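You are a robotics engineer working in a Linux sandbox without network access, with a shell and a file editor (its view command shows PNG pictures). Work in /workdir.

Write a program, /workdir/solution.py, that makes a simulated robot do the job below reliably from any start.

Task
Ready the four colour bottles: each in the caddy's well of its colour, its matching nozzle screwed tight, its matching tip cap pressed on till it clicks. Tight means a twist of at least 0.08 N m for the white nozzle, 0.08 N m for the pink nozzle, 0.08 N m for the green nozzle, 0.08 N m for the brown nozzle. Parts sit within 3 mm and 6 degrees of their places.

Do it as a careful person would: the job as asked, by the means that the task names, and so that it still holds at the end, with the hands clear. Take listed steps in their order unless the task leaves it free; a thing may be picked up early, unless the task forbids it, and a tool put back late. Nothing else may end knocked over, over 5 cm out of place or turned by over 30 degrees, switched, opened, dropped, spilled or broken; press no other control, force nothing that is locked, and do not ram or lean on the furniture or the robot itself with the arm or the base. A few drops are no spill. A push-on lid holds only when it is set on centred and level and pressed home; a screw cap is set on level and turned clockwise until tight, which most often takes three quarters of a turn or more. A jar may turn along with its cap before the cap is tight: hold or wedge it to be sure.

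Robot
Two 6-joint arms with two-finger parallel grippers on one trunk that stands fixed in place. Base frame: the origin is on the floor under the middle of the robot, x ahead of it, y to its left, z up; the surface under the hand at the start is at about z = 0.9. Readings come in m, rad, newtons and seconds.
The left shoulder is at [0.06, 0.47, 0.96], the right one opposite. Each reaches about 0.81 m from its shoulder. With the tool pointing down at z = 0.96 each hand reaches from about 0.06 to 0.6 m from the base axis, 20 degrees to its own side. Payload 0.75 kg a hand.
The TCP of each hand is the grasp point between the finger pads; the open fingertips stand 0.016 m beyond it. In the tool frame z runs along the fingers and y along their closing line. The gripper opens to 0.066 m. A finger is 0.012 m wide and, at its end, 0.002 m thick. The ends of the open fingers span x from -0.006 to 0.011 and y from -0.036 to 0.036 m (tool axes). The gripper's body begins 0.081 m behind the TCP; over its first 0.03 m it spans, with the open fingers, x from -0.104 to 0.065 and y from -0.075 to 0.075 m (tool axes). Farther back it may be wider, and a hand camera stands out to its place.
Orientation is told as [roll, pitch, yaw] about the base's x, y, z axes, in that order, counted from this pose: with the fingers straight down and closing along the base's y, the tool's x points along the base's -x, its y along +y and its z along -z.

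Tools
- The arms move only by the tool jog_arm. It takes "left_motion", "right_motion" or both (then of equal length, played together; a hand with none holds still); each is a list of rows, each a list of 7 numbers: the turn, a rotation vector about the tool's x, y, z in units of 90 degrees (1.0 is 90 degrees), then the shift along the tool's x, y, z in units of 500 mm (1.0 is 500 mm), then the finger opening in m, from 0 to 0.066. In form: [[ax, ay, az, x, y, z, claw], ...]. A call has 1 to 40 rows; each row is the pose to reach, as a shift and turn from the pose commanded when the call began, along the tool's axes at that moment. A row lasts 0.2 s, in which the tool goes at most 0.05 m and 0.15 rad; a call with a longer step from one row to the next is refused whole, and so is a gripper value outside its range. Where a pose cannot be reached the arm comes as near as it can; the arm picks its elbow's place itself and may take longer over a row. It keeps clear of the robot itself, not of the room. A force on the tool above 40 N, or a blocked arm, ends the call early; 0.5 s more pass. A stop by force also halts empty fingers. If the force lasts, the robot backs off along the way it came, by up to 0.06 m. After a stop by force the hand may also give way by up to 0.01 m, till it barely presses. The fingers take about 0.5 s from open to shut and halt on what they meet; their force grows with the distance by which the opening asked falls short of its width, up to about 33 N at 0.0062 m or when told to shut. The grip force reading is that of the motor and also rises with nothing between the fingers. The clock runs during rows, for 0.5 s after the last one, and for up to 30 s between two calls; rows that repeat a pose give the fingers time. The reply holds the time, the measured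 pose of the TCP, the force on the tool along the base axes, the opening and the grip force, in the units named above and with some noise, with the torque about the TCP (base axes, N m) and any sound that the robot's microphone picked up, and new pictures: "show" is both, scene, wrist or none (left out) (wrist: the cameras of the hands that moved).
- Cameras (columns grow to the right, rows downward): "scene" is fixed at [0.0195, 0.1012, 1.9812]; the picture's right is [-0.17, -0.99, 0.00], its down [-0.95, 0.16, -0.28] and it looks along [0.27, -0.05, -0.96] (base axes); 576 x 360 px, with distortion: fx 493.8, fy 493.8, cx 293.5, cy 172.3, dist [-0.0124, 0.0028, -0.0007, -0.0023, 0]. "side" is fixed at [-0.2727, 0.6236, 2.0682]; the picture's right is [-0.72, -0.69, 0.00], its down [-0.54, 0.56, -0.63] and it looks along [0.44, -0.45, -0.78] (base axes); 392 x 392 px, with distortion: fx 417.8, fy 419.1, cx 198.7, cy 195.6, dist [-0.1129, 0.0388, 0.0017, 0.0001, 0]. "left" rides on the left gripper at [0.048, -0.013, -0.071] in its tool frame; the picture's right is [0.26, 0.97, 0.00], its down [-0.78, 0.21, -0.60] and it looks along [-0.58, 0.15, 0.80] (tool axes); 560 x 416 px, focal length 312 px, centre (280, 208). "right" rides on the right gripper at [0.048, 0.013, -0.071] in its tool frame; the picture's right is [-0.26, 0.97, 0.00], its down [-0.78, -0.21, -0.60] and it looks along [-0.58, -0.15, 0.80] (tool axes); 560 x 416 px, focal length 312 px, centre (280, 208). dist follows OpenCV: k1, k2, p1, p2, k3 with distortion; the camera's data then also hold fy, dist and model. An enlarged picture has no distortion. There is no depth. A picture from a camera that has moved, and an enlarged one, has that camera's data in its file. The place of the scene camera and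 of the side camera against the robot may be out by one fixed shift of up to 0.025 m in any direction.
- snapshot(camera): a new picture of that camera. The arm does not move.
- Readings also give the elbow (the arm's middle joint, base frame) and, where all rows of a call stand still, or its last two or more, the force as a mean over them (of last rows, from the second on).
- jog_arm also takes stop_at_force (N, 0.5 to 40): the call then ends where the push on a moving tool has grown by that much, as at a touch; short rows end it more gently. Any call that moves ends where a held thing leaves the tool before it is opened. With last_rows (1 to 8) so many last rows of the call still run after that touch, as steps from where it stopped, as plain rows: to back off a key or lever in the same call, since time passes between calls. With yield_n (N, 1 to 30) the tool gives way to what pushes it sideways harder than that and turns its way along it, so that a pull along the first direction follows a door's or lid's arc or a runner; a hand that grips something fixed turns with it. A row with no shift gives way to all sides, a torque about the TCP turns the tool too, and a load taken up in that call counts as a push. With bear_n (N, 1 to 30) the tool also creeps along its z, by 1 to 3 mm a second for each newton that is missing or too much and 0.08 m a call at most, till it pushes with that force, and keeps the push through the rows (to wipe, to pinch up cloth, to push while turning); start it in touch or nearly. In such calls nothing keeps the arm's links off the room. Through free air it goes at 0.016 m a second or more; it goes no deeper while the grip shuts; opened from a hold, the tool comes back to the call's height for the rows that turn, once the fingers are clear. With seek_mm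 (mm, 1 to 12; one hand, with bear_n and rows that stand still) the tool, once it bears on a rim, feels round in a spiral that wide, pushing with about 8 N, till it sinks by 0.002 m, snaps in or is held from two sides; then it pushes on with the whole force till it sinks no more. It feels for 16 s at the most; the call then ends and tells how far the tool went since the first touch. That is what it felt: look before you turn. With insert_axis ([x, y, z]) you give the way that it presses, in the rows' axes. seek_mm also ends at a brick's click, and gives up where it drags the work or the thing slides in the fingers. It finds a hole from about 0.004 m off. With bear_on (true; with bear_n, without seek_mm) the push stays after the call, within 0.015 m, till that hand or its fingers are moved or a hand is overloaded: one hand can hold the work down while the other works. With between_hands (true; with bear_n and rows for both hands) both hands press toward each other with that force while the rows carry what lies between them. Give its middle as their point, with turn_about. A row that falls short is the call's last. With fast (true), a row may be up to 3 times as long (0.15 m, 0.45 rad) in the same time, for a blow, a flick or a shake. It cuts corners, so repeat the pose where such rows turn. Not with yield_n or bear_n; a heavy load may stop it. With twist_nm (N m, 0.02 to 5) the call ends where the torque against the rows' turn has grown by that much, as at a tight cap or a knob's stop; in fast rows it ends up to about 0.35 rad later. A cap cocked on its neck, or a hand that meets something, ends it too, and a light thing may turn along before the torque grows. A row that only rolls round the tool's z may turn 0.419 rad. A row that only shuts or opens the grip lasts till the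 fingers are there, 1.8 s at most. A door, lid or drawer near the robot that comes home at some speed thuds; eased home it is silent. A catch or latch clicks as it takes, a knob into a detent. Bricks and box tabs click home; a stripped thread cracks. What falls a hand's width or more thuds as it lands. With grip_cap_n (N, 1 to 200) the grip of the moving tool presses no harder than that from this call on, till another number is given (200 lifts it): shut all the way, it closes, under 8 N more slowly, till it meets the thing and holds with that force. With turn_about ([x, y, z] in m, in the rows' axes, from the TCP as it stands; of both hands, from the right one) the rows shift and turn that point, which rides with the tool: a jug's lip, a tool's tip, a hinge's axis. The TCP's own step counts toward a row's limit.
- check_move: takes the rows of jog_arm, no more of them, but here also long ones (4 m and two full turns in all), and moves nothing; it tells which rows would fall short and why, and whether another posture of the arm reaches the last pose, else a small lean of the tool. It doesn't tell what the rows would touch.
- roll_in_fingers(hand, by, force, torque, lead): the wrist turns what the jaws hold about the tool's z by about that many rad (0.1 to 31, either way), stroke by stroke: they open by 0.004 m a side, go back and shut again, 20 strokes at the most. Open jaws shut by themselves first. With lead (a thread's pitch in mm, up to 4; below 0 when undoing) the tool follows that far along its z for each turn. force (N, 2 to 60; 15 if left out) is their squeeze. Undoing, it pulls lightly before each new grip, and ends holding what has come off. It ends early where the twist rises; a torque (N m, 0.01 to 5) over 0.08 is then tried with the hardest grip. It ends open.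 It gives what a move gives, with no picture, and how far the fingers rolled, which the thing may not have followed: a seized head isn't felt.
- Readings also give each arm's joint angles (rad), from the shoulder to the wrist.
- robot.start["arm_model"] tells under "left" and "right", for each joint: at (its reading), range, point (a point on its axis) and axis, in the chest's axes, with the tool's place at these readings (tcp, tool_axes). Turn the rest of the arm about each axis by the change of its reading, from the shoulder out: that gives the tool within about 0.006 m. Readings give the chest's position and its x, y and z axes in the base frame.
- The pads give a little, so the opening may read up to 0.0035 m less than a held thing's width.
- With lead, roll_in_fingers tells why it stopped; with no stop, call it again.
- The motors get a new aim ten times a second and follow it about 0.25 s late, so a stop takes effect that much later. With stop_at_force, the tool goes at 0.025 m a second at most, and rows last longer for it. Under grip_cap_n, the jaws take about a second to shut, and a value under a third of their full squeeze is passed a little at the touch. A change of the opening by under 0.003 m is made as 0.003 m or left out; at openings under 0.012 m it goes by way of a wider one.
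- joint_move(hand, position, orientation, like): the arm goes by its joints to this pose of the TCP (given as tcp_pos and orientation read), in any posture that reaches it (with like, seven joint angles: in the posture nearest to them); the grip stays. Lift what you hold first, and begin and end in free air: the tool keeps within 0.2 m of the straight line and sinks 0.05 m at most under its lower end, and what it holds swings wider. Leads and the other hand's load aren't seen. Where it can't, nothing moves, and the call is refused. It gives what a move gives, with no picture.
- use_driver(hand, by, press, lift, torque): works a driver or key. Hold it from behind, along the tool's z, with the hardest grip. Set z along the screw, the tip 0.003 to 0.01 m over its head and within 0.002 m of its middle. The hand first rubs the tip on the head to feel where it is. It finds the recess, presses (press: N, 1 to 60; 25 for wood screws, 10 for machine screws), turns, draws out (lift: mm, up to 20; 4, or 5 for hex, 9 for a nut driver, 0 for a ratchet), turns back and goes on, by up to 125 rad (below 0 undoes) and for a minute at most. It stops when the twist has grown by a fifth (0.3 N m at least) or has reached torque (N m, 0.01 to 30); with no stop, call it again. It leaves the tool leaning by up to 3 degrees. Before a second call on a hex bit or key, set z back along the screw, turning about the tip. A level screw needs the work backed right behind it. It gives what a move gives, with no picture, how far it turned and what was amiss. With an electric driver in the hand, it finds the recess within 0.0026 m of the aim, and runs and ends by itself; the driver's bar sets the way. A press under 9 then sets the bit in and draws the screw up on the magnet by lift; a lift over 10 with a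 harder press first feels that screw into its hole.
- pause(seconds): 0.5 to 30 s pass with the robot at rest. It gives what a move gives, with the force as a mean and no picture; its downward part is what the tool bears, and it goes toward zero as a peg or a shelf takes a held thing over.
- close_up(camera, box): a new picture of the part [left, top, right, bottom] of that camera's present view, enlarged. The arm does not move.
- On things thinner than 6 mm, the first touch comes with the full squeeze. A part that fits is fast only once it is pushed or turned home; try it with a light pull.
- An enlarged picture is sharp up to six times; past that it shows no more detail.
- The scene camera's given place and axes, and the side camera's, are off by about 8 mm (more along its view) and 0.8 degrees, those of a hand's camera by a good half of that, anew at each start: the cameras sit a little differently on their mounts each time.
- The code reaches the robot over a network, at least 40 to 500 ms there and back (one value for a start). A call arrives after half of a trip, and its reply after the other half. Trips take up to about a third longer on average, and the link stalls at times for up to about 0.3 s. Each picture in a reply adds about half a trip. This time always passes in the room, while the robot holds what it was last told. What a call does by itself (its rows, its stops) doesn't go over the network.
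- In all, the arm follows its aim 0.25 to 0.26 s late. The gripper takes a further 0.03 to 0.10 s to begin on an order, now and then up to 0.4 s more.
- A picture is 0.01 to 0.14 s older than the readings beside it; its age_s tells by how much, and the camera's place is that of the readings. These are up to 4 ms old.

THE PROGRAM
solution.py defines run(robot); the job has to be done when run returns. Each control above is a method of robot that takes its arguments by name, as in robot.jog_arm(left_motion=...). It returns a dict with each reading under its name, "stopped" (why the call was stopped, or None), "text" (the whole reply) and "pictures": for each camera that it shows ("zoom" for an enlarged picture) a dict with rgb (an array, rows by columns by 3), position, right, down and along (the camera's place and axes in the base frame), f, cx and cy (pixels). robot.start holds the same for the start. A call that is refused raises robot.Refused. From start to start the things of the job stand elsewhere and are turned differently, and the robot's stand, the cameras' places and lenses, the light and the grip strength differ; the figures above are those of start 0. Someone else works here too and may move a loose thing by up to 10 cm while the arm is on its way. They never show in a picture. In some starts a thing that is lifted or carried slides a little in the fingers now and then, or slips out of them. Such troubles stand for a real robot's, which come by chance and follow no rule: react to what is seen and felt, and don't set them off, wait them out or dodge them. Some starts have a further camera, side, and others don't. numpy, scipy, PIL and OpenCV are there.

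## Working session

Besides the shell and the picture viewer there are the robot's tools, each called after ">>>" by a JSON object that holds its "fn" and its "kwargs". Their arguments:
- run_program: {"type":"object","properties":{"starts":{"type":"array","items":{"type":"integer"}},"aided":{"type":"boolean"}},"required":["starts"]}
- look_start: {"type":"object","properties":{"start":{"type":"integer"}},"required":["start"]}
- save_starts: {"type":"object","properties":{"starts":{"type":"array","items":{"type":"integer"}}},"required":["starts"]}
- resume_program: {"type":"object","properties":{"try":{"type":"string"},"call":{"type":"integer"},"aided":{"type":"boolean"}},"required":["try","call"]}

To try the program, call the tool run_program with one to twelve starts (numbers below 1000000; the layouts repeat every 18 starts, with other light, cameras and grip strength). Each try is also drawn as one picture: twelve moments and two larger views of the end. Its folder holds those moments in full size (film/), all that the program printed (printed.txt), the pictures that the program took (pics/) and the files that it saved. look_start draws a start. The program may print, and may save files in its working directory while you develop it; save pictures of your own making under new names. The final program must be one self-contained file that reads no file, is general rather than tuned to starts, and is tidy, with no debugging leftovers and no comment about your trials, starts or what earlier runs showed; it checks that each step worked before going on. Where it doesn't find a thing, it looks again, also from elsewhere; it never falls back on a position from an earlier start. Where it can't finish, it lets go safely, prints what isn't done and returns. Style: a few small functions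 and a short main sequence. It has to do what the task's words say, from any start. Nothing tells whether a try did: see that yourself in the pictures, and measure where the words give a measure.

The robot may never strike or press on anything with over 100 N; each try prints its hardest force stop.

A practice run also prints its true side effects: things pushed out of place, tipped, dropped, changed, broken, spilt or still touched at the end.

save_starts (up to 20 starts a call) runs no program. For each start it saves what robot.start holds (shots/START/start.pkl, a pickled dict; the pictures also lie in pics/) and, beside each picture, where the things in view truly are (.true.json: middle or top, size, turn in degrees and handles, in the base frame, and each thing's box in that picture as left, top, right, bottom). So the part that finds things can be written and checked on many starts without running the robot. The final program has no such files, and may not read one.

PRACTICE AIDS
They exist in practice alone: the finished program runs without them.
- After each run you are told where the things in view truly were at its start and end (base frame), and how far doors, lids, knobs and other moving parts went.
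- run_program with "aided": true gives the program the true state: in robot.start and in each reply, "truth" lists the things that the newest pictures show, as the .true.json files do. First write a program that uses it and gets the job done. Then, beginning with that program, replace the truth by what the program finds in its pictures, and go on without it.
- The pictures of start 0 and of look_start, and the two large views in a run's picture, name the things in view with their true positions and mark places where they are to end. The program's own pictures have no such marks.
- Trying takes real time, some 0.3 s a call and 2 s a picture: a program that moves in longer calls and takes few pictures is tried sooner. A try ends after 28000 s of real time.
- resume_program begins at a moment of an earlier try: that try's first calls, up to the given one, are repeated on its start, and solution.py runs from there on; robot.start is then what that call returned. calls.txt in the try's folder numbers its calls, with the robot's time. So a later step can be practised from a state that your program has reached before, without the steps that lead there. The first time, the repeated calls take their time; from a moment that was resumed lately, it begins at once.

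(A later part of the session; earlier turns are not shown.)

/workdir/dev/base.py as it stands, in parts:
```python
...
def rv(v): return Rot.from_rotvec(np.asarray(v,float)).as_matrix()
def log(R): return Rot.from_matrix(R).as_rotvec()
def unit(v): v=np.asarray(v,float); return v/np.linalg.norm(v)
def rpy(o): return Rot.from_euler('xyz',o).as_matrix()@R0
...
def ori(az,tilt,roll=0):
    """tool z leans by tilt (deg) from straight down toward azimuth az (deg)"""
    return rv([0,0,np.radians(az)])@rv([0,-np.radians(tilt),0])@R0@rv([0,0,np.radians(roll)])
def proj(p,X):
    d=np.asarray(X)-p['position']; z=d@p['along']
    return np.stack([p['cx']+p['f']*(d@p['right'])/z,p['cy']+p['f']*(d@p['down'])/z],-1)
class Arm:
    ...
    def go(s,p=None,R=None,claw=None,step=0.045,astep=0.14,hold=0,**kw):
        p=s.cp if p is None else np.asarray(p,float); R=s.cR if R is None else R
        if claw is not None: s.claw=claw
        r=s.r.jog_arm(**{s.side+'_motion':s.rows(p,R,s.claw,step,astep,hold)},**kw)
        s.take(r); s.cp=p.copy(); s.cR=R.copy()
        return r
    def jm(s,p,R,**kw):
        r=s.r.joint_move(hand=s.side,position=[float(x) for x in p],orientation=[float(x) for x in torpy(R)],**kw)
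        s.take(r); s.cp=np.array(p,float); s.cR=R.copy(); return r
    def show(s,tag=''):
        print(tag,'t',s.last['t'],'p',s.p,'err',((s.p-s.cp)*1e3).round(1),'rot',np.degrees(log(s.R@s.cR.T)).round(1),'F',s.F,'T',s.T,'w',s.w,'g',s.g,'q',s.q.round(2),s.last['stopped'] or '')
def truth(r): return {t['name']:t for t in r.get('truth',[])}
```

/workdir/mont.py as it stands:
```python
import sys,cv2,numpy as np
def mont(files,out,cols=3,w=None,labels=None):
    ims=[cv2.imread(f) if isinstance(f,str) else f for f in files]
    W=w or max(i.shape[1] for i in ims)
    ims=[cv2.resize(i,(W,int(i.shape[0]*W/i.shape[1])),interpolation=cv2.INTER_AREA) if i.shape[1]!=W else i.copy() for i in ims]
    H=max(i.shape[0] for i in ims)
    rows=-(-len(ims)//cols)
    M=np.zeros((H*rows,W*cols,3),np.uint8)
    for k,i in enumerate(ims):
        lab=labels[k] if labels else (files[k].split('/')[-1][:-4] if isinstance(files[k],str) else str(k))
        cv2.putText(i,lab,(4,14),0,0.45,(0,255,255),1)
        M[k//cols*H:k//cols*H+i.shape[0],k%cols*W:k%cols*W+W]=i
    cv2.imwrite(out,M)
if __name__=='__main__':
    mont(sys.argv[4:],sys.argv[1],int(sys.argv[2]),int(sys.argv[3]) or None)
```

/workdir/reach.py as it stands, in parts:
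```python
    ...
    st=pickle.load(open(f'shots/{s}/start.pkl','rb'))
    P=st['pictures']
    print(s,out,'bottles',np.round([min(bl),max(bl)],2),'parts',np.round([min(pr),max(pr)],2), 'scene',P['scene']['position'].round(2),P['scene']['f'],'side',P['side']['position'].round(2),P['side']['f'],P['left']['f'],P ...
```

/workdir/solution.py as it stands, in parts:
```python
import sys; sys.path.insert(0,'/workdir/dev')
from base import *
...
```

>>> {"fn": "run_program", "kwargs": {"starts": [0], "aided": true}}

```text
start 0: the program ran to its end; ended at 32 s after 26 calls; force stops 0; side effects: none; picture: runs/003_start0/film.png
truly, at the start (base frame, m): colour caddy middle [0.389, -0.008, 0.921], turned -96.0 degrees; white squeeze bottle middle [0.4, 0.24, 0.967], turned -100.0 degrees; pink squeeze bottle middle [0.31, 0.24, 0.967], turned -92.0 degrees; green squeeze bottle middle [0.33, 0.321, 0.967], turned -7.0 degrees; brown squeeze bottle middle [0.4, 0.33, 0.967], turned -76.0 degrees; white nozzle middle [0.395, -0.31, 0.93], turned -90.0 degrees; pink nozzle middle [0.247, -0.298, 0.911], turned -168.0 degrees; green nozzle middle [0.324, -0.461, 0.915], turned 114.0 degrees; brown nozzle middle [0.387, -0.26, 0.93], turned -90.0 degrees; white tip cap middle [0.343, -0.282, 0.914], turned -55.0 degrees; pink tip cap middle [0.265, -0.093, 0.906], turned 117.0 degrees; green tip cap middle [0.478, -0.271, 0.906], turned 74.0 degrees; brown tip cap middle [0.315, -0.31, 0.917], turned -90.0 degrees; nozzle board middle [0.355, -0.285, 0.907], turned -90.0 degrees; digital scale tare button middle [0.544, 0.48, 0.919], slid to -0.0 (shut 0.0, open 0.002); bottle board middle [0.355, 0.285, 0.904], turned -90.0 degrees
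truly, at the end (base frame, m): colour caddy middle [0.389, -0.008, 0.921], turned -96.0 degrees; white squeeze bottle middle [0.4, 0.24, 0.967], turned -100.0 degrees; pink squeeze bottle middle [0.31, 0.24, 0.967], turned -92.0 degrees; green squeeze bottle middle [0.33, 0.321, 0.967], turned -7.0 degrees; brown squeeze bottle middle [0.4, 0.33, 0.967], turned -76.0 degrees; white nozzle middle [0.395, -0.31, 0.93], turned -90.0 degrees; pink nozzle middle [0.247, -0.298, 0.911], turned -168.0 degrees; green nozzle middle [0.324, -0.461, 0.915], turned 114.0 degrees; brown nozzle middle [0.387, -0.26, 0.93], turned -90.0 degrees; white tip cap middle [0.343, -0.282, 0.914], turned -55.0 degrees; pink tip cap middle [0.265, -0.093, 0.906], turned 117.0 degrees; brown tip cap middle [0.315, -0.31, 0.917], turned -90.0 degrees; nozzle board middle [0.355, -0.285, 0.907], turned -90.0 degrees; digital scale tare button middle [0.544, 0.48, 0.919], slid to -0.0 (shut 0.0, open 0.002); colour bottle leaflet middle [0.585, 0.013, 1.033], turned -89.0 degrees; bottle board middle [0.355, 0.285, 0.904], turned -90.0 degrees
truly, parts that move: digital scale tare button slides from 0 (shut) to 2 (open) mm: -0 at the start, -0 to -0 on the way, -0 at the end
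2.1616971492767334
0 0 0 t 4.2 p [ 0.3026 -0.0285  1.0528] err [-0.4 -1.  -9.3] rot [-1.2  0.7  0.3] F [-3.2 -6.2 -2.9] T [ 0.03 -0.03  0.04] w 0.066 g 0.0 q [1.07 0.6  0.   0.7  0.   1.86 1.06] 
45 0 0 t 6.0 p [ 0.3135 -0.0928  1.048 ] err [  1.    2.8 -14.1] rot [-1.5  1.  -0.4] F [2.  4.2 1.7] T [-0.01 -0.02 -0.01] w 0.066 g 0.1 q [0.98 0.36 0.   1.11 0.   1.7  0.2 ] 
90 0 0 t 7.9 p [ 0.3658 -0.1358  1.0477] err [ -1.7   1.2 -14.4] rot [-1.7  1.4 -0.2] F [ 0.4 -0.6 -0.2] T [ 0.01 -0.01  0.  ] w 0.066 g 0.0 q [ 0.83  0.36  0.    1.12 -0.    1.7  -0.74] 
refused -45 0 0 it found no way there; nothing moved
45 30 0 t 10.1 p [ 0.2793 -0.1304  1.0305] err [ 1.  -0.6 -9.5] rot [-1.4  0.9  0. ] F [2.2 2.7 0.7] T [-0.03  0.03  0.06] w 0.066 g 0.0 q [ 1.06 -0.14  0.    1.91 -0.18  0.9   0.35] 
45 45 0 t 11.6 p [ 0.2722 -0.1385  1.0318] err [ 1.7 -0.9 -8.2] rot [-1.5  0.8 -0.2] F [1.3 2.1 0.7] T [-0.08  0.02  0.01] w 0.066 g 0.0 q [ 1.12 -0.28  0.    2.15 -0.43  0.59  0.61] 
45 30 180 t 15.4 p [ 0.4144 -0.0554  1.0777] err [ -2.4  -0.3 -11.8] rot [-1.   1.  -0.3] F [-3.1 -2.7 -2. ] T [ 0.05 -0.06 -0.05] w 0.066 g 0.0 q [ 0.88  0.32  0.    1.16 -0.05  1.16 -3.03] 
45 45 180 t 17.1 p [ 0.3921 -0.0819  1.0731] err [  2.7   0.5 -15.4] rot [-1.5  1.4 -0.1] F [2.6 2.9 1.8] T [-0.02  0.    0.03] w 0.066 g 0.1 q [ 0.89  0.06  0.    1.63 -0.12  0.7  -2.97] 
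45 60 180 t 18.8 p [ 0.3661 -0.1093  1.0652] err [  2.9  -0.6 -12.2] rot [-1.4  0.9 -0.2] F [2.7 2.4 0.5] T [-0.04  0.03 -0.04] w 0.066 g 0.1 q [ 0.92 -0.13  0.    2.02 -0.48  0.26 -2.61] 
45 30 90 t 23.2 p [ 0.3001 -0.0206  1.046 ] err [  0.3  -3.5 -11.2] rot [-1.7  0.7  0.2] F [-1.9 -3.9 -2.4] T [-0.01 -0.08  0.02] w 0.066 g 0.1 q [ 1.15  0.21  0.    1.42 -0.21  1.05  1.99] 
45 30 -90 t 27.0 p [ 0.3949 -0.1663  1.0276] err [ -0.4   1.5 -12.4] rot [-1.1  1.5 -0. ] F [1.7 2.  0.5] T [-0.03  0.01 -0.08] w 0.066 g 0.0 q [ 0.72  0.01  0.    1.75  0.04  0.89 -1.65] 
taken
19.948468446731567
 t 28.8 p [ 0.3946 -0.1663  1.0276] err [ -0.7   1.5 -12.4] rot [-1.   1.6  0.1] F [1.8 2.1 0.1] T [-0.04  0.01 -0.03] w 0.04 g 0.1 q [ 0.72  0.01  0.    1.75  0.05  0.89 -1.66] 
 t 30.4 p [ 0.3952 -0.1678  1.0276] err [ -0.1  -0.  -12.4] rot [-1.4  1.2  0.2] F [ 1.9  2.4 -0.3] T [ 0.06 -0.02 -0.01] w 0.0199 g 0.0 q [ 0.72  0.01  0.    1.75  0.04  0.89 -1.66] 
 t 31.9 p [ 0.3949 -0.1677  1.0276] err [ -0.4   0.1 -12.4] rot [-1.3  1.3  0.2] F [1.5 3.3 0.5] T [-0.04  0.01 -0.02] w 0.0 g 25.9 q [ 0.72  0.01  0.    1.75  0.04  0.89 -1.66]
```

```bash
cd /workdir; head -30 runs/003_start0/printed.txt; python3 mont.py v/a.png 4 480 $(ls runs/003_start0/pics/*right.png | tail -n +2)
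```

```text
 t 1.4 p [ 0.3283 -0.1233  1.0982] err [-1.7 -3.3 -1.8] rot [-0.4  0.4  0. ] F [-2.9 -3.8 -2.6] T [0.01 0.   0.03] w 0.066 g 0.0 q [0.91 0.31 0.   1.02 0.   1.82 0.91] 
t: 1.4
left_tcp_pos: [0.3962, 0.4696, 1.1207]
left_orientation: [0.0, 0.019, -0.005]
left_wrist_force: [-1.4, 0.3, -0.3]
left_ft_torque: [0.02, -0.02, -0.01]
left_gripper_width: 0.066
left_finger_force: 0.0
left_joint angles: [0.002, -0.045, 0.0, 1.422, 0.0, 1.785, -0.005]
left_elbow: [0.106, 0.4699, 1.2621]
right_tcp_pos: [0.3283, -0.1233, 1.0982]
right_orientation: [-0.007, 0.007, 0.0]
right_wrist_force: [-2.9, -3.8, -2.6]
right_ft_torque: [0.01, 0.0, 0.03]
right_gripper_width: 0.066
right_finger_force: 0.0
right_joint angles: [0.911, 0.312, 0.0, 1.019, 0.0, 1.819, 0.909]
right_elbow: [0.151, -0.3522, 1.2269]
right joints allow a turn about the tool's z of: [2.094, -3.84]
chest position: [-0.0001, -0.0, 0.9601]
chest axes: [[1.0, 0.0, 0.0], [0.0, 1.0, 0.0], [0.0, 0.0, 1.0]]
1.243600845336914
hold t 3.0 p [ 0.3291 -0.1226  1.0986] err [-0.9 -2.6 -1.4] rot [-0.4  0.3  0. ] F [-3.2 -3.7 -2.1] T [0.07 0.03 0.03] w 0.066 g 0.0 q [0.91 0.32 0.   1.01 0.   1.82 0.91] 
2.1616971492767334
0 0 0 t 4.2 p [ 0.3026 -0.0285  1.0528] err [-0.4 -1.  -9.3] rot [-1.2  0.7  0.3] F [-3.2 -6.2 -2.9] T [ 0.03 -0.03  0.04] w 0.066 g 0.0 q [1.07 0.6  0.   0.7  0.   1.86 1.06] 
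45 0 0 t 6.0 p [ 0.3135 -0.0928  1.048 ] err [  1.    2.8 -14.1] rot [-1.5  1.  -0.4] F [2.  4.2 1.7] T [-0.01 -0.02 -0.01] w 0.066 g 0.1 q [0.98 0.36 0.   1.11 0.   1.7  0.2 ] 
90 0 0 t 7.9 p [ 0.3658 -0.1358  1.0477] err [ -1.7   1.2 -14.4] rot [-1.7  1.4 -0.2] F [ 0.4 -0.6 -0.2] T [ 0.01 -0.01  0.  ] w 0.066 g 0.0 q [ 0.83  0.36  0.    1.12 -0.    1.7  -0.74] 
refused -45 0 0 it found no way there; nothing moved
45 30 0 t 10.1 p [ 0.2793 -0.1304  1.0305] err [ 1.  -0.6 -9.5] rot [-1.4  0.9  0. ] F [2.2 2.7 0.7] T [-0.03  0.03  0.06] w 0.066 g 0.0 q [ 1.06 -0.14  0.    1.91 -0.18  0.9   0.35] 
45 45 0 t 11.6 p [ 0.2722 -0.1385  1.0318] err [ 1.7 -0.9 -8.2] rot [-1.5  0.8 -0.2] F [1.3 2.1 0.7] T [-0.08  0.02  0.01] w 0.066 g 0.0 q [ 1.12 -0.28  0.    2.15 -0.43  0.59  0.61] 
```

View /workdir/v/a.png

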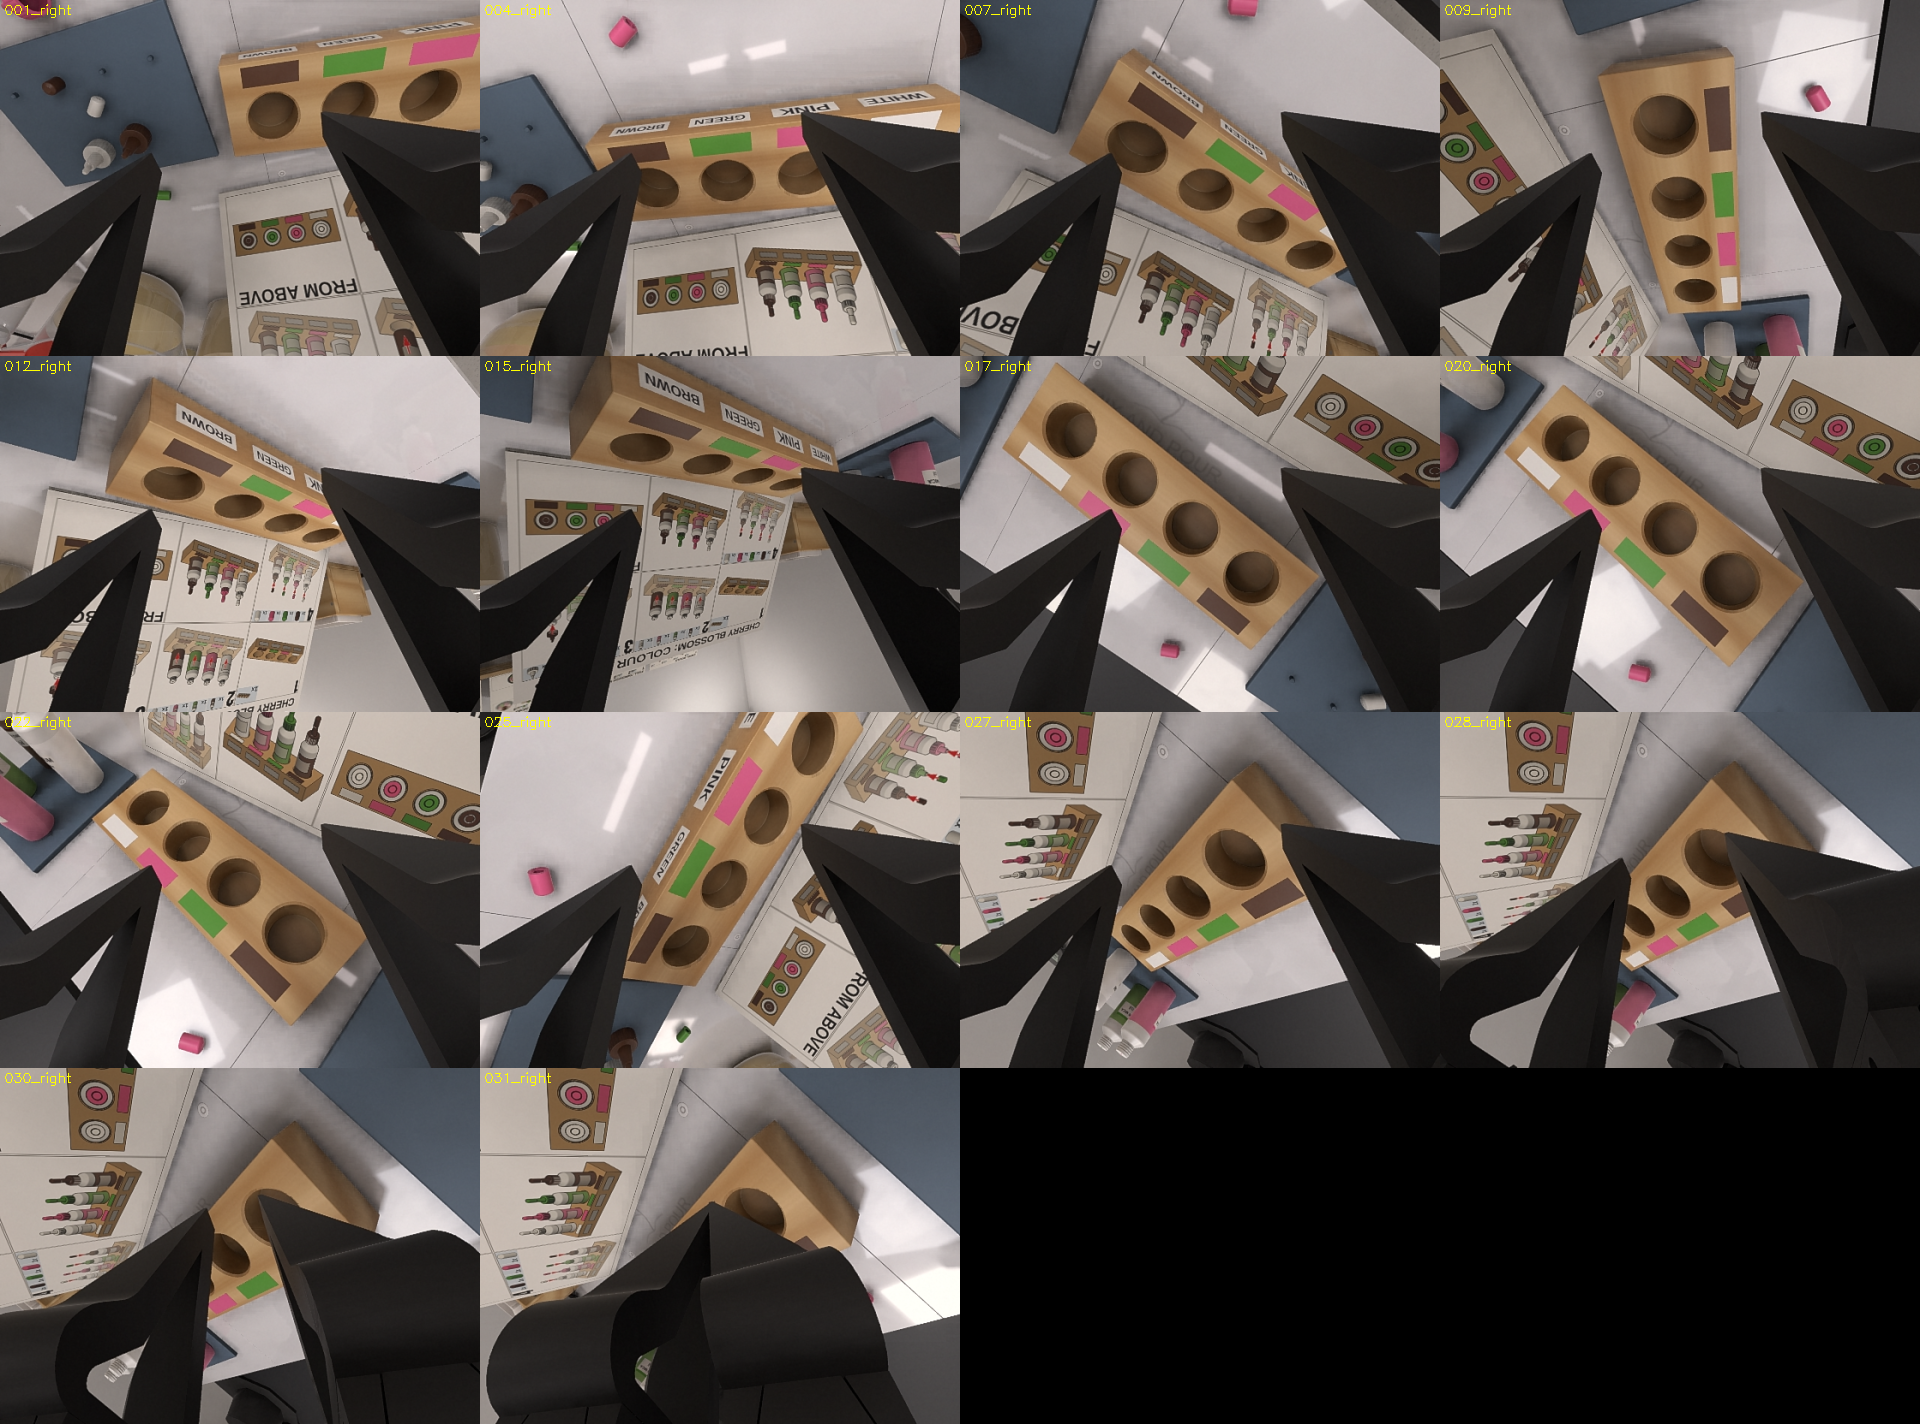

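View /workdir/runs/003_start0/film.png

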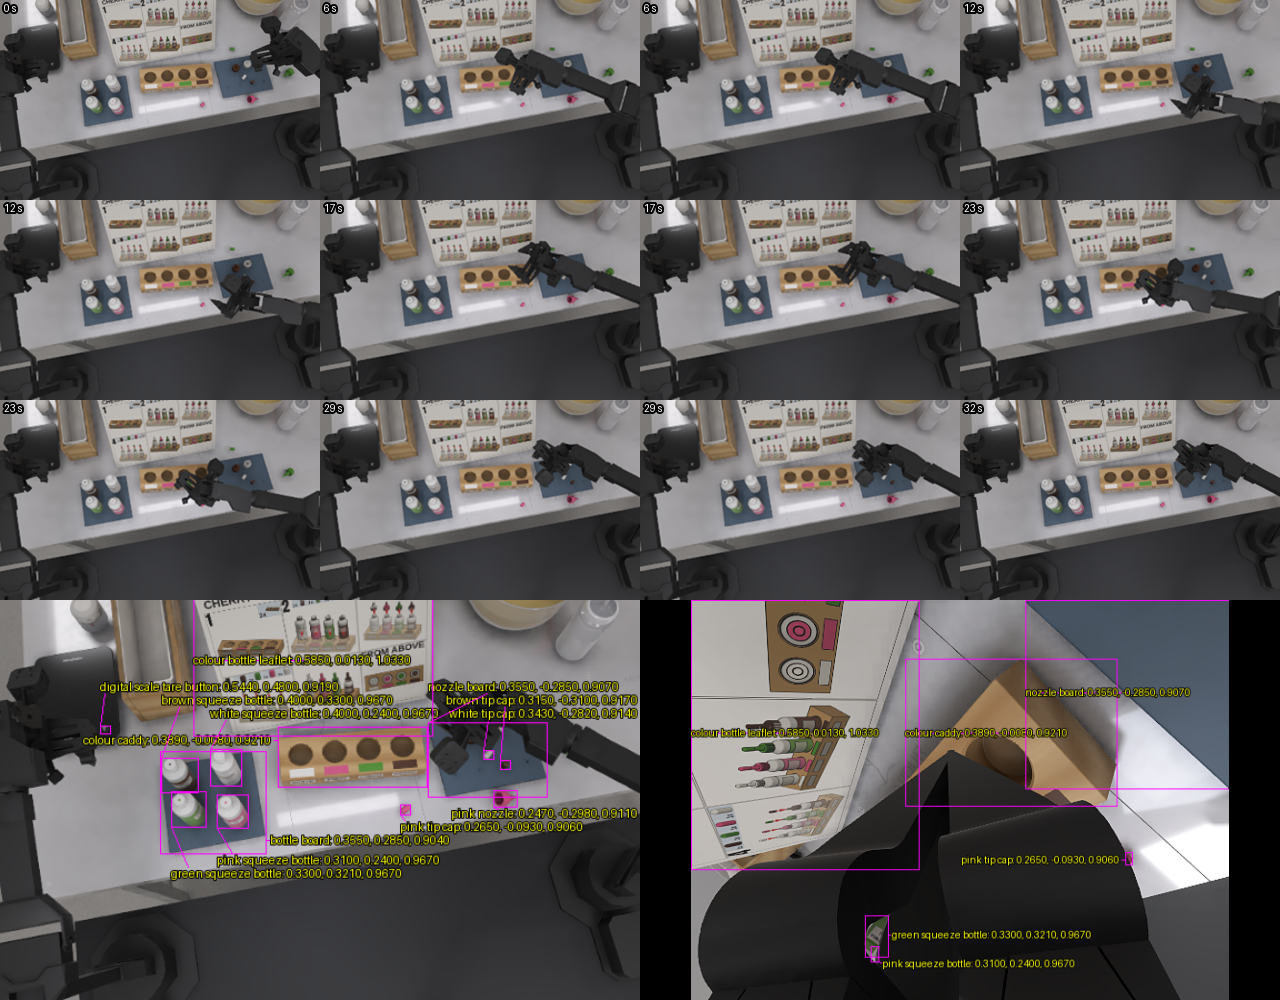

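```bash
cd /workdir; cat > dev/an1.py <<'E'
import sys; sys.path.insert(0,'/workdir/dev')
from base import *
import cv2
L=pickle.load(open('runs/003_start0/log.pkl','rb'))
V=[]
last=None
for r in L[2:]:
    if 'right_tcp_pos' in r: last=r
    if 'right' in r.get('pictures',{}): V.append((r['pictures']['right'],last))
p=V[6][0]
im=p['rgb'][:,:,::-1].copy()
pts=np.array([[51,113],[113,8],[418,257],[340,342]],float)
c=np.array([0.389,-0.008]); a=np.radians(-96); Rz=rv([0,0,a])
big=cv2.resize(im,None,fx=3,fy=3,interpolation=cv2.INTER_CUBIC)
for q in pts: cv2.circle(big,tuple(((q+.5)*3).astype(int)),3,(0,0,255),1)
X=np.array([[-.144,-.045,0],[-.144,.045,0],[.144,.045,0],[.144,-.045,0]])
for x in proj(p,X@Rz.T+[*c,0.942]): cv2.circle(big,tuple((x*3).astype(int)),4,(255,0,0),2)
H=cv2.getPerspectiveTransform(np.float32(pts),np.float32((X[:,:2]*[1,-1]+[.16,.06])*5000))
rect=cv2.warpPerspective(im,H,(1600,600),flags=cv2.INTER_CUBIC)
for x in range(0,1600,50): cv2.line(rect,(x,0),(x,12),(0,0,255)); cv2.putText(rect,str((x-800)//5),(x-10,25),0,.4,(0,0,255))
for y in range(0,600,50): cv2.line(rect,(0,y),(12,y),(0,0,255)); cv2.putText(rect,str((300-y)//5),(15,y+4),0,.4,(0,0,255))
cv2.imwrite('v/a.png',np.vstack([big[:1100,:1600],rect]))
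E
python3 dev/an1.py
```

```text
(no output)
```

View /workdir/v/a.png

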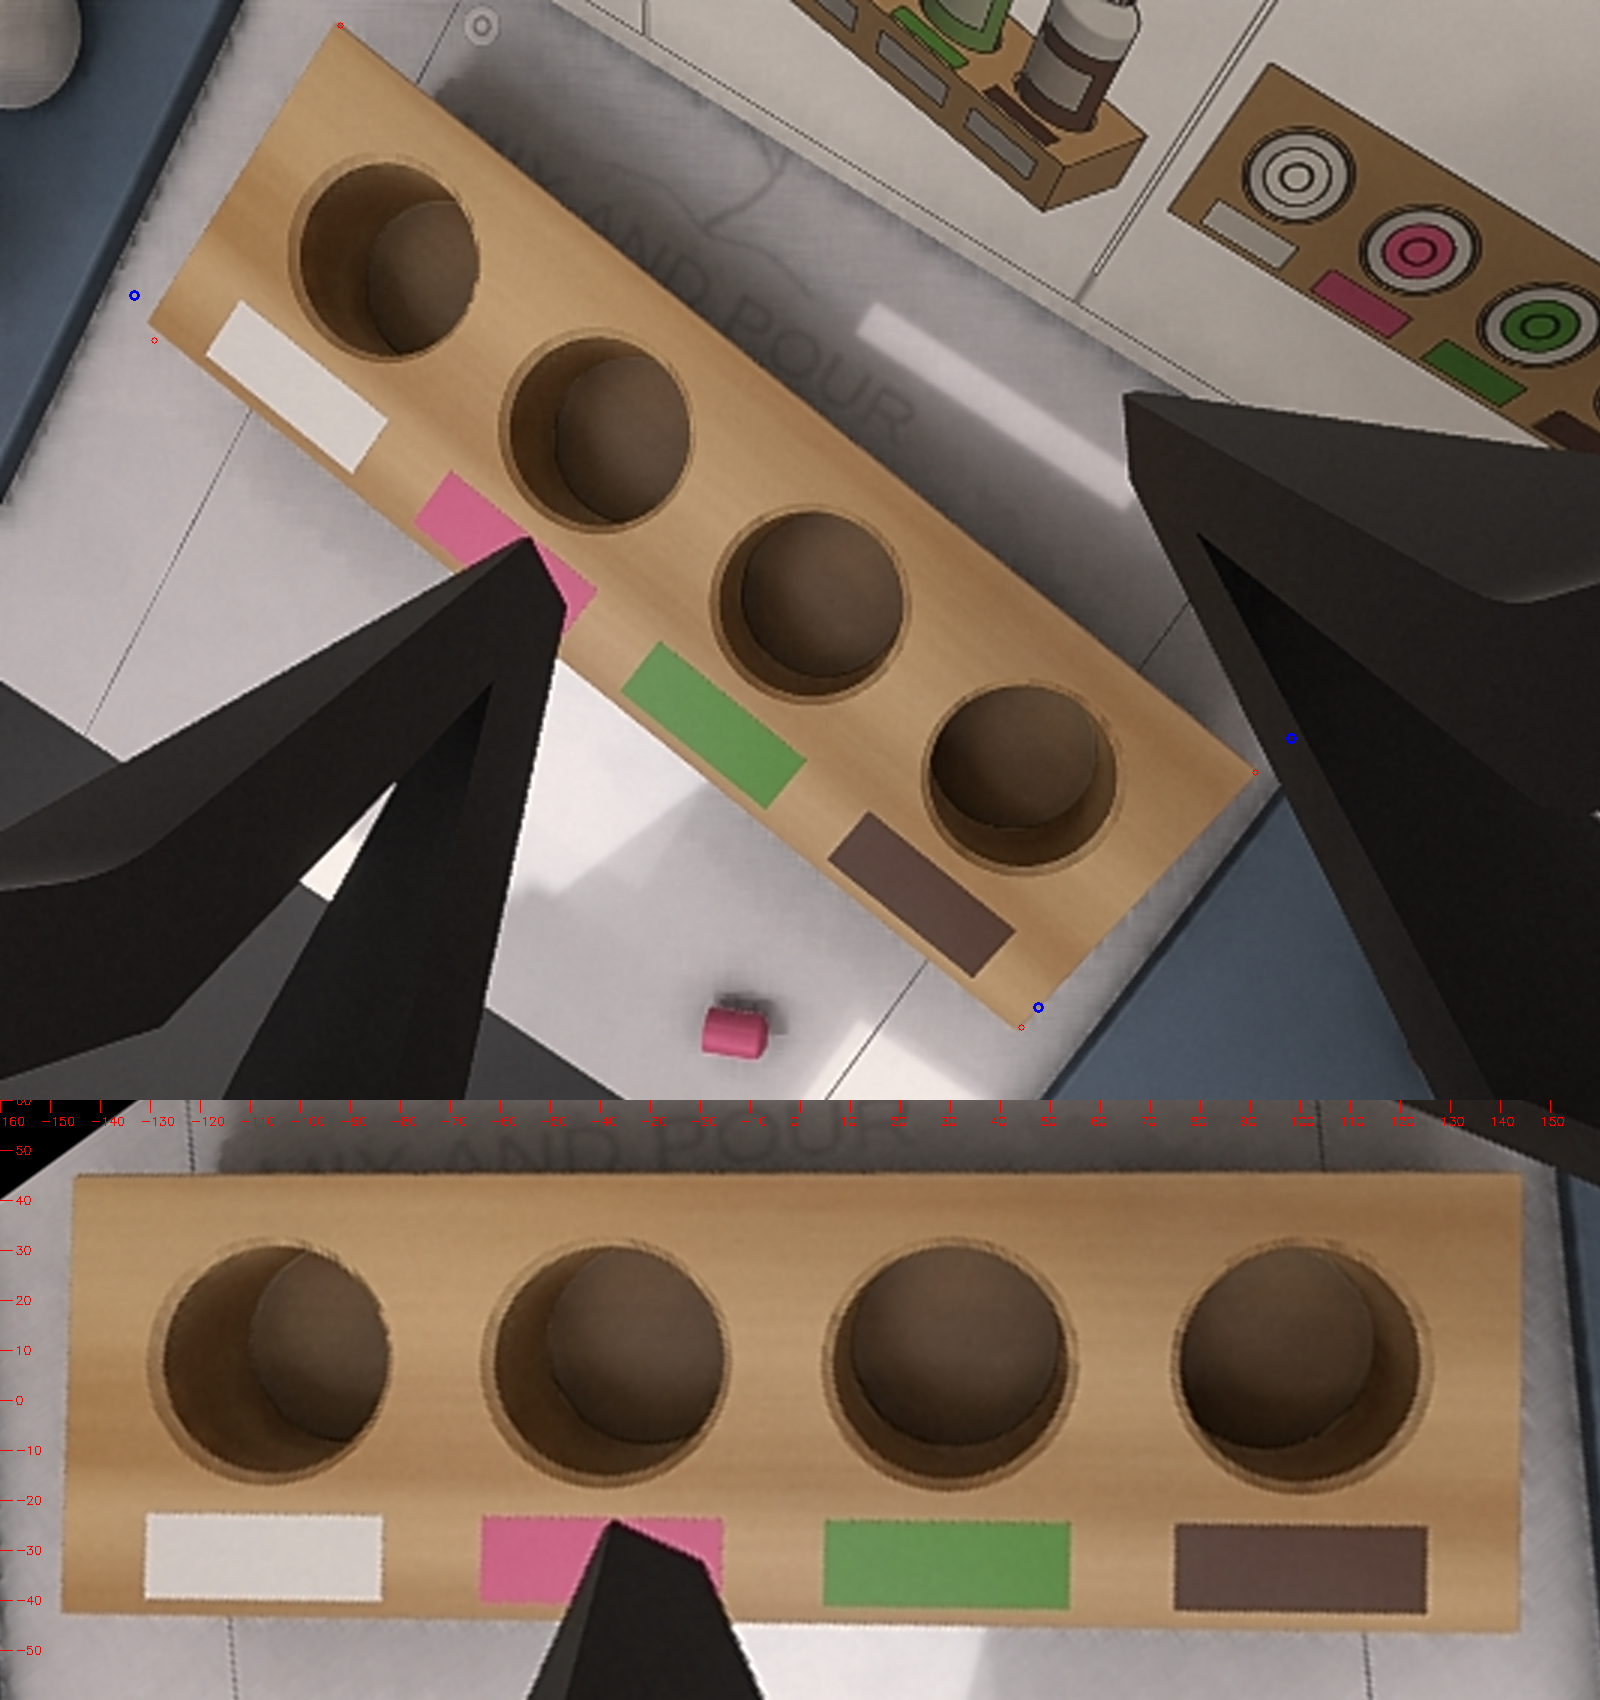

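```bash
cd /workdir; cat > dev/fit.py <<'E'
from base import *
import cv2
from scipy.optimize import least_squares
def camR(p): 
    U,_,Vt=np.linalg.svd(np.stack([p['right'],p['down'],p['along']],1)); return U@Vt
def cproj(p,Xc): return np.stack([p['cx']+p['f']*Xc[...,0]/Xc[...,2],p['cy']+p['f']*Xc[...,1]/Xc[...,2]],-1)
def sample(img,uv):
    return cv2.remap(img,uv[...,0].astype(np.float32)-.5,uv[...,1].astype(np.float32)-.5,cv2.INTER_LINEAR,borderMode=cv2.BORDER_REPLICATE)
def find_edges(img,uv,n,reach):
    s=np.arange(-reach-1,reach+1.01,0.5)
    prof=sample(img,uv[:,None]+s[None,:,None]*n[:,None])
    g=np.linalg.norm(prof[:,2:]-prof[:,:-2],axis=-1); s=s[1:-1]
    g2=np.sqrt(g)*np.exp(-0.5*(s/reach)**2)
    pk=np.zeros_like(g); pk[:,1:-1]=(g[:,1:-1]>=g[:,2:])&(g[:,1:-1]>=g[:,:-2])
    k=np.clip((g2*pk).argmax(1),1,len(s)-2); i=np.arange(len(uv))
    a,b,c=g[i,k-1],g[i,k],g[i,k+1]
    off=s[k]+0.5*np.clip(0.5*(a-c)/np.minimum(a-2*b+c,-1e-6),-1,1)
    return off,b
def rect(cx,cy,w,h,z,step):
    P=[];T=[]
    for sx,sy,L,t in ((0,1,w,(1,0)),(0,-1,w,(1,0)),(1,0,h,(0,1)),(-1,0,h,(0,1))):
        n=max(2,int(round(L/step))); u=((np.arange(n)+.5)/n-.5)*L
        P+= [[cx+sx*w/2+k*t[0],cy+sy*h/2+k*t[1],z] for k in u]; T+=[[*t,0]]*n
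    return np.array(P),np.array(T,float)
def caddy_model(g):
    pitch,wy,wr,wz,ly,lw,lh=g
    parts=[rect(0,0,.288,.09,0,.0075)]
    a=np.linspace(0,2*np.pi,24,endpoint=False)
    for k in (-1.5,-.5,.5,1.5):
        parts.append((np.stack([k*pitch+wr*np.cos(a),wy+wr*np.sin(a),wz+0*a],1),np.stack([-np.sin(a),np.cos(a),0*a],1)))
        P,T=rect(0,0,.048,.018,0,.004); parts.append((P*[lw/.048,lh/.018,1]+[k*pitch,ly,0],T))
    return np.vstack([p[0] for p in parts]),np.vstack([p[1] for p in parts])
G0=[.068,.007,.0236,-.002,-.0325,.048,.017]
def fit_caddy(p,R,t,g=G0,reaches=(14,10,6,4,2,1.5,1.5)):
    img=cv2.GaussianBlur(p['rgb'].astype(np.float32),(0,0),0.7)
    dark=cv2.dilate((img.max(2)<62).astype(np.uint8)&(np.ptp(img,axis=2)<12),np.ones((5,5))).astype(np.float32)
    P,T=caddy_model(g)
    for reach in reaches:
        uv=cproj(p,P@R.T+t); tv=cproj(p,(P+1e-4*T)@R.T+t)-uv
        n=np.stack([-tv[:,1],tv[:,0]],1); n/=np.linalg.norm(n,axis=1)[:,None]
        off,st=find_edges(img,uv,n,reach)
        q=uv+off[:,None]*n
        ok=(st>4)&(q[:,0]>3)&(q[:,1]>3)&(q[:,0]<557)&(q[:,1]<413)&(sample(dark,q[None])[0]<.1)
        def res(x): return ((cproj(p,P[ok]@(rv(x[:3])@R).T+t+x[3:])-q[ok])*n[ok]).sum(1)
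        r=least_squares(res,np.zeros(6),loss='cauchy',f_scale=reach/4,x_scale=[1,1,1,.2,.2,.2])
        R=rv(r.x[:3])@R; t=t+r.x[3:]
    return R,t,np.median(abs(r.fun)),(ok,q,n)
E
cat > dev/an2.py <<'E'
import sys; sys.path.insert(0,'/workdir/dev'); sys.path.insert(0,'/workdir')
from fit import *
from mont import mont
L=pickle.load(open('runs/003_start0/log.pkl','rb'))
V=[];last=None
for r in L[2:]:
    if 'right_tcp_pos' in r: last=r
    if 'right' in r.get('pictures',{}): V.append((r['pictures']['right'],last))
c=np.array([0.389,-0.008,.942]); Rw=rv([0,0,np.radians(-96)])
out=[];F=[]
for p,r in V[:11]:
    C=camR(p); best=None
    for dx in (-.05,0,.05):
      for dy in (-.05,0,.05):
        C2=C@rv([dx,dy,0])
        f=fit_caddy(p,C2.T@Rw,C2.T@(c-p['position']))
        sc=f[2]/f[3][0].sum()
        if best is None or sc<best[0]: best=(sc,f)
    F.append(best[1])
g=np.array(G0)
for it in range(3):
    def res(x):
        P,T=caddy_model(x[:7]); o=[]
        for k,((p,r),(R,t,_,(ok,q,n))) in enumerate(zip(V,F)):
            y=x[7+6*k:13+6*k]; o.append(((cproj(p,P[ok]@(rv(y[:3])@R).T+t+y[3:])-q[ok])*n[ok]).sum(1))
        return np.concatenate(o)
    s=least_squares(res,np.r_[g,np.zeros(6*len(F))],loss='cauchy',f_scale=.3,x_scale=.01); g=s.x[:7]; print(g*1e3)
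    F=[fit_caddy(p,f[0],f[1],g,(2,1.5,1.5)) for (p,r),f in zip(V,F)]
for (p,r),(R,t,e,(ok,q,n)) in zip(V,F):
    C=camR(p); Ct=Rw@R.T; pt=c-Ct@t
    Rt=rpy(r['right_orientation']); tcp=np.array(r['right_tcp_pos'])
    dR=Ct@C.T; tcpt=pt+dR@(tcp-p['position'])
    print('res %.2f'%e,ok.sum(),'rot base',np.degrees(log(dR)).round(2),'tool',(Rt.T@np.degrees(log(dR))).round(2),'dcam',((pt-p['position'])*1e3).round(1),'dtcp',((tcpt-tcp)*1e3).round(1),'q',np.array(r['right_joint angles']).round(2))
    im=p['rgb'][:,:,::-1].copy()
    for x in cproj(p,caddy_model(g)[0]@R.T+t): cv2.circle(im,tuple(x.astype(int)),1,(255,0,0),-1)
    out.append(im)
mont(out,'v/a.png',4,400)
E
python3 dev/an2.py
```

```text
[ 68.1403   7.2123  23.2342  -1.9427 -32.3703  48.1868  17.0821]
[ 68.1439   7.2226  23.2372  -1.9452 -32.3626  48.1922  17.0867]
[ 68.1442   7.221   23.2375  -1.9437 -32.364   48.1913  17.0883]
res 0.09 204 rot base [-0.86 -1.25  0.5 ] tool [ 0.87 -1.26 -0.48] dcam [-6.4  0.9  3.6] dtcp [-4.7  0.3  4.8] q [0.91 0.31 0.   1.02 0.   1.82 0.91]
res 0.16 203 rot base [-0.59 -1.25  0.49] tool [ 0.61 -1.26 -0.46] dcam [-6.4  6.4  2.5] dtcp [-4.7  6.1  3.7] q [1.07 0.6  0.   0.7  0.   1.86 1.06]
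res 0.10 272 rot base [-1.12 -1.78  0.86] tool [ 2.08 -0.49 -0.79] dcam [-6.4  2.3  3.1] dtcp [-4.5  1.6  4. ] q [0.98 0.36 0.   1.11 0.   1.7  0.2 ]
res 0.12 322 rot base [-1.67 -2.34  0.91] tool [ 2.38  1.68 -0.8 ] dcam [-4.1 -0.2  5.4] dtcp [-1.8 -2.1  4.6] q [ 0.83  0.36  0.    1.12 -0.    1.7  -0.74]
res 0.18 273 rot base [-1.15 -1.97  1.48] tool [ 1.23 -0.59 -2.34] dcam [-6.   0.9  1.9] dtcp [-5.9  1.8  3.2] q [ 1.06 -0.14  0.    1.91 -0.18  0.9   0.35]
res 0.24 273 rot base [-1.13 -1.96  1.55] tool [ 0.52 -0.6  -2.62] dcam [-7.6  1.8  1.1] dtcp [-8.4  3.3  2.4] q [ 1.12 -0.28  0.    2.15 -0.43  0.59  0.61]
res 0.12 303 rot base [-0.36 -2.86  0.97] tool [-1.53  1.78 -1.94] dcam [-1.8  4.1  8.9] dtcp [2.5 3.4 8.3] q [ 0.88  0.32  0.    1.16 -0.05  1.16 -3.03]
res 0.14 309 rot base [-0.41 -2.8   1.34] tool [-0.74  1.7  -2.52] dcam [-3.7  4.2  8.8] dtcp [0.  3.6 8.8] q [ 0.89  0.06  0.    1.63 -0.12  0.7  -2.97]
res 0.12 298 rot base [-0.49 -2.99  1.82] tool [ 0.25  1.78 -3.04] dcam [-7.4  4.7  8.8] dtcp [-4.4  4.6  9.5] q [ 0.92 -0.13  0.    2.02 -0.48  0.26 -2.61]
res 0.13 270 rot base [-0.08 -1.8   1.57] tool [-1.23 -0.44 -2.  ] dcam [-6.9  7.1  5.3] dtcp [-4.3  8.4  7. ] q [ 1.15  0.21  0.    1.42 -0.21  1.05  1.99]
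res 0.12 291 rot base [-1.65 -2.87  0.99] tool [ 0.86  2.34 -2.39] dcam [-1.5 -1.1  5.9] dtcp [ 0.2 -2.8  4. ] q [ 0.72  0.01  0.    1.75  0.04  0.89 -1.65]
```

```bash
cd /workdir; cat >> dev/base.py <<'E'
SH={'left':np.array([.06,.47,.96]),'right':np.array([.06,-.47,.96])}
SG={'left':np.array([-1,1,1,-1,1,-1.]),'right':np.ones(6)}
LO=np.array([-3.054,-1.815,.035,-3.054,-1.8326,-3.054]); HI=np.array([3.054,1.2217,3.1067,3.054,2.199,3.054])
UA=np.array([.0596,0,.3]); FA=.3; HL=.1997
CAM={'left':np.array([.048,-.013,-.071]),'right':np.array([.048,.013,-.071])}
def Ry(a): c,s=np.cos(a),np.sin(a); return np.array([[c,0,s],[0,1,0],[-s,0,c]])
def Rz(a): c,s=np.cos(a),np.sin(a); return np.array([[c,-s,0],[s,c,0],[0,0,1]])
def q6(side,q7): return np.array(q7)[[0,1,3,4,5,6]]*SG[side]
def q7(side,q): return [float(x) for x in np.insert(q*SG[side],2,0)]
def fk(side,q,full=False):
    R1=Rz(q[0]); R2=R1@Ry(q[1]); e=SH[side]+R2@UA; R3=R2@Ry(q[2]); w=e+R3[:,2]*FA
    R4=R3@Rz(q[3]); R5=R4@Ry(q[4]); R=R5@Rz(q[5]); p=w+R[:,2]*HL
    if full: return p,R,np.array([SH[side],SH[side],e,w,w,w]),np.array([R1[:,2],R2[:,1],R3[:,1],R4[:,2],R5[:,1],R[:,2]])
    return p,R
def ik(side,p,R,flip=False):
    w=p-R[:,2]*HL-SH[side]; r=np.hypot(w[0],w[1]); d=np.hypot(r,w[2]); a=np.linalg.norm(UA); b=np.arctan2(UA[0],UA[2])
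    c=(d*d-a*a-FA*FA)/(2*a*FA)
    if abs(c)>1: return None
    e=np.arccos(c); q0=np.arctan2(w[1],w[0]); q1=np.arctan2(r,w[2])-np.arctan2(FA*np.sin(e),a+FA*np.cos(e))-b; q2=e+b
    M=(Rz(q0)@Ry(q1+q2)).T@R; s=-1 if flip else 1
    q=np.array([q0,q1,q2,np.arctan2(s*M[1,2],s*M[0,2]),s*np.arccos(np.clip(M[2,2],-1,1)),np.arctan2(s*M[2,1],-s*M[2,0])])
    return q if (q>LO).all() and (q<HI).all() else None
E
cat > solution.py <<'E'
import sys; sys.path.insert(0,'/workdir/dev')
from base import *
def run(robot):
    L=[]; A=Arm(robot,'right',L); B=Arm(robot,'left',L)
    T=truth(robot.start); c=np.array(T['colour caddy']['centre']); c[2]=.942
    rng=np.random.default_rng(1); V=[]
    for X in (A,B):
        print(fk(X.side,q6(X.side,X.q))[0],X.p,ik(X.side,X.p,X.R),q6(X.side,X.q))
    B.jm([0.25,0.5,1.2],ori(0,0))
    for X in (A,B):
        sg=1 if X.side=='right' else -1
        n=0
        while n<36:
            R=ori(sg*rng.uniform(-10,110),rng.uniform(0,80),rng.choice([0,0,180,180,90,-90])+rng.uniform(-30,30))
            camd=R@unit([-0.58,-0.15*sg,0.8])
            if camd[2]>-.45: continue
            p=c+[0,-sg*0.03,0]-camd*rng.uniform(.1,.25)+rng.normal(0,.02,3)-R[:,0]*.03
            if p[2]<1.08 or p[0]>.42 or p[2]>1.25 or sg*p[1]>0.05: continue
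            if min((p+R@[x,y,-.081])[2] for x in (-.104,.065) for y in (-.075,.075))<1.07: continue
            q=ik(X.side,p,R)
            if q is None or q[2]<.6: continue
            try: r=X.jm(p,R,like=q7(X.side,q))
            except robot.Refused as e: print('refused',e); continue
            n+=1
            r=X.go(hold=1,show='wrist'); V.append((X.side,r)); X.show()
            if n%6==0:
                for d in ([.015,0,0],[-.015,0,0],[0,0,.015],[0,0,-.015]):
                    X.go(p+d); r=X.go(p,hold=1,show='wrist'); V.append((X.side,r))
        X.jm([0.25,-0.5*sg,1.2],ori(0,0))
    pickle.dump((robot.start,V),open('log.pkl','wb'))
E
```

```text
(no output)
```

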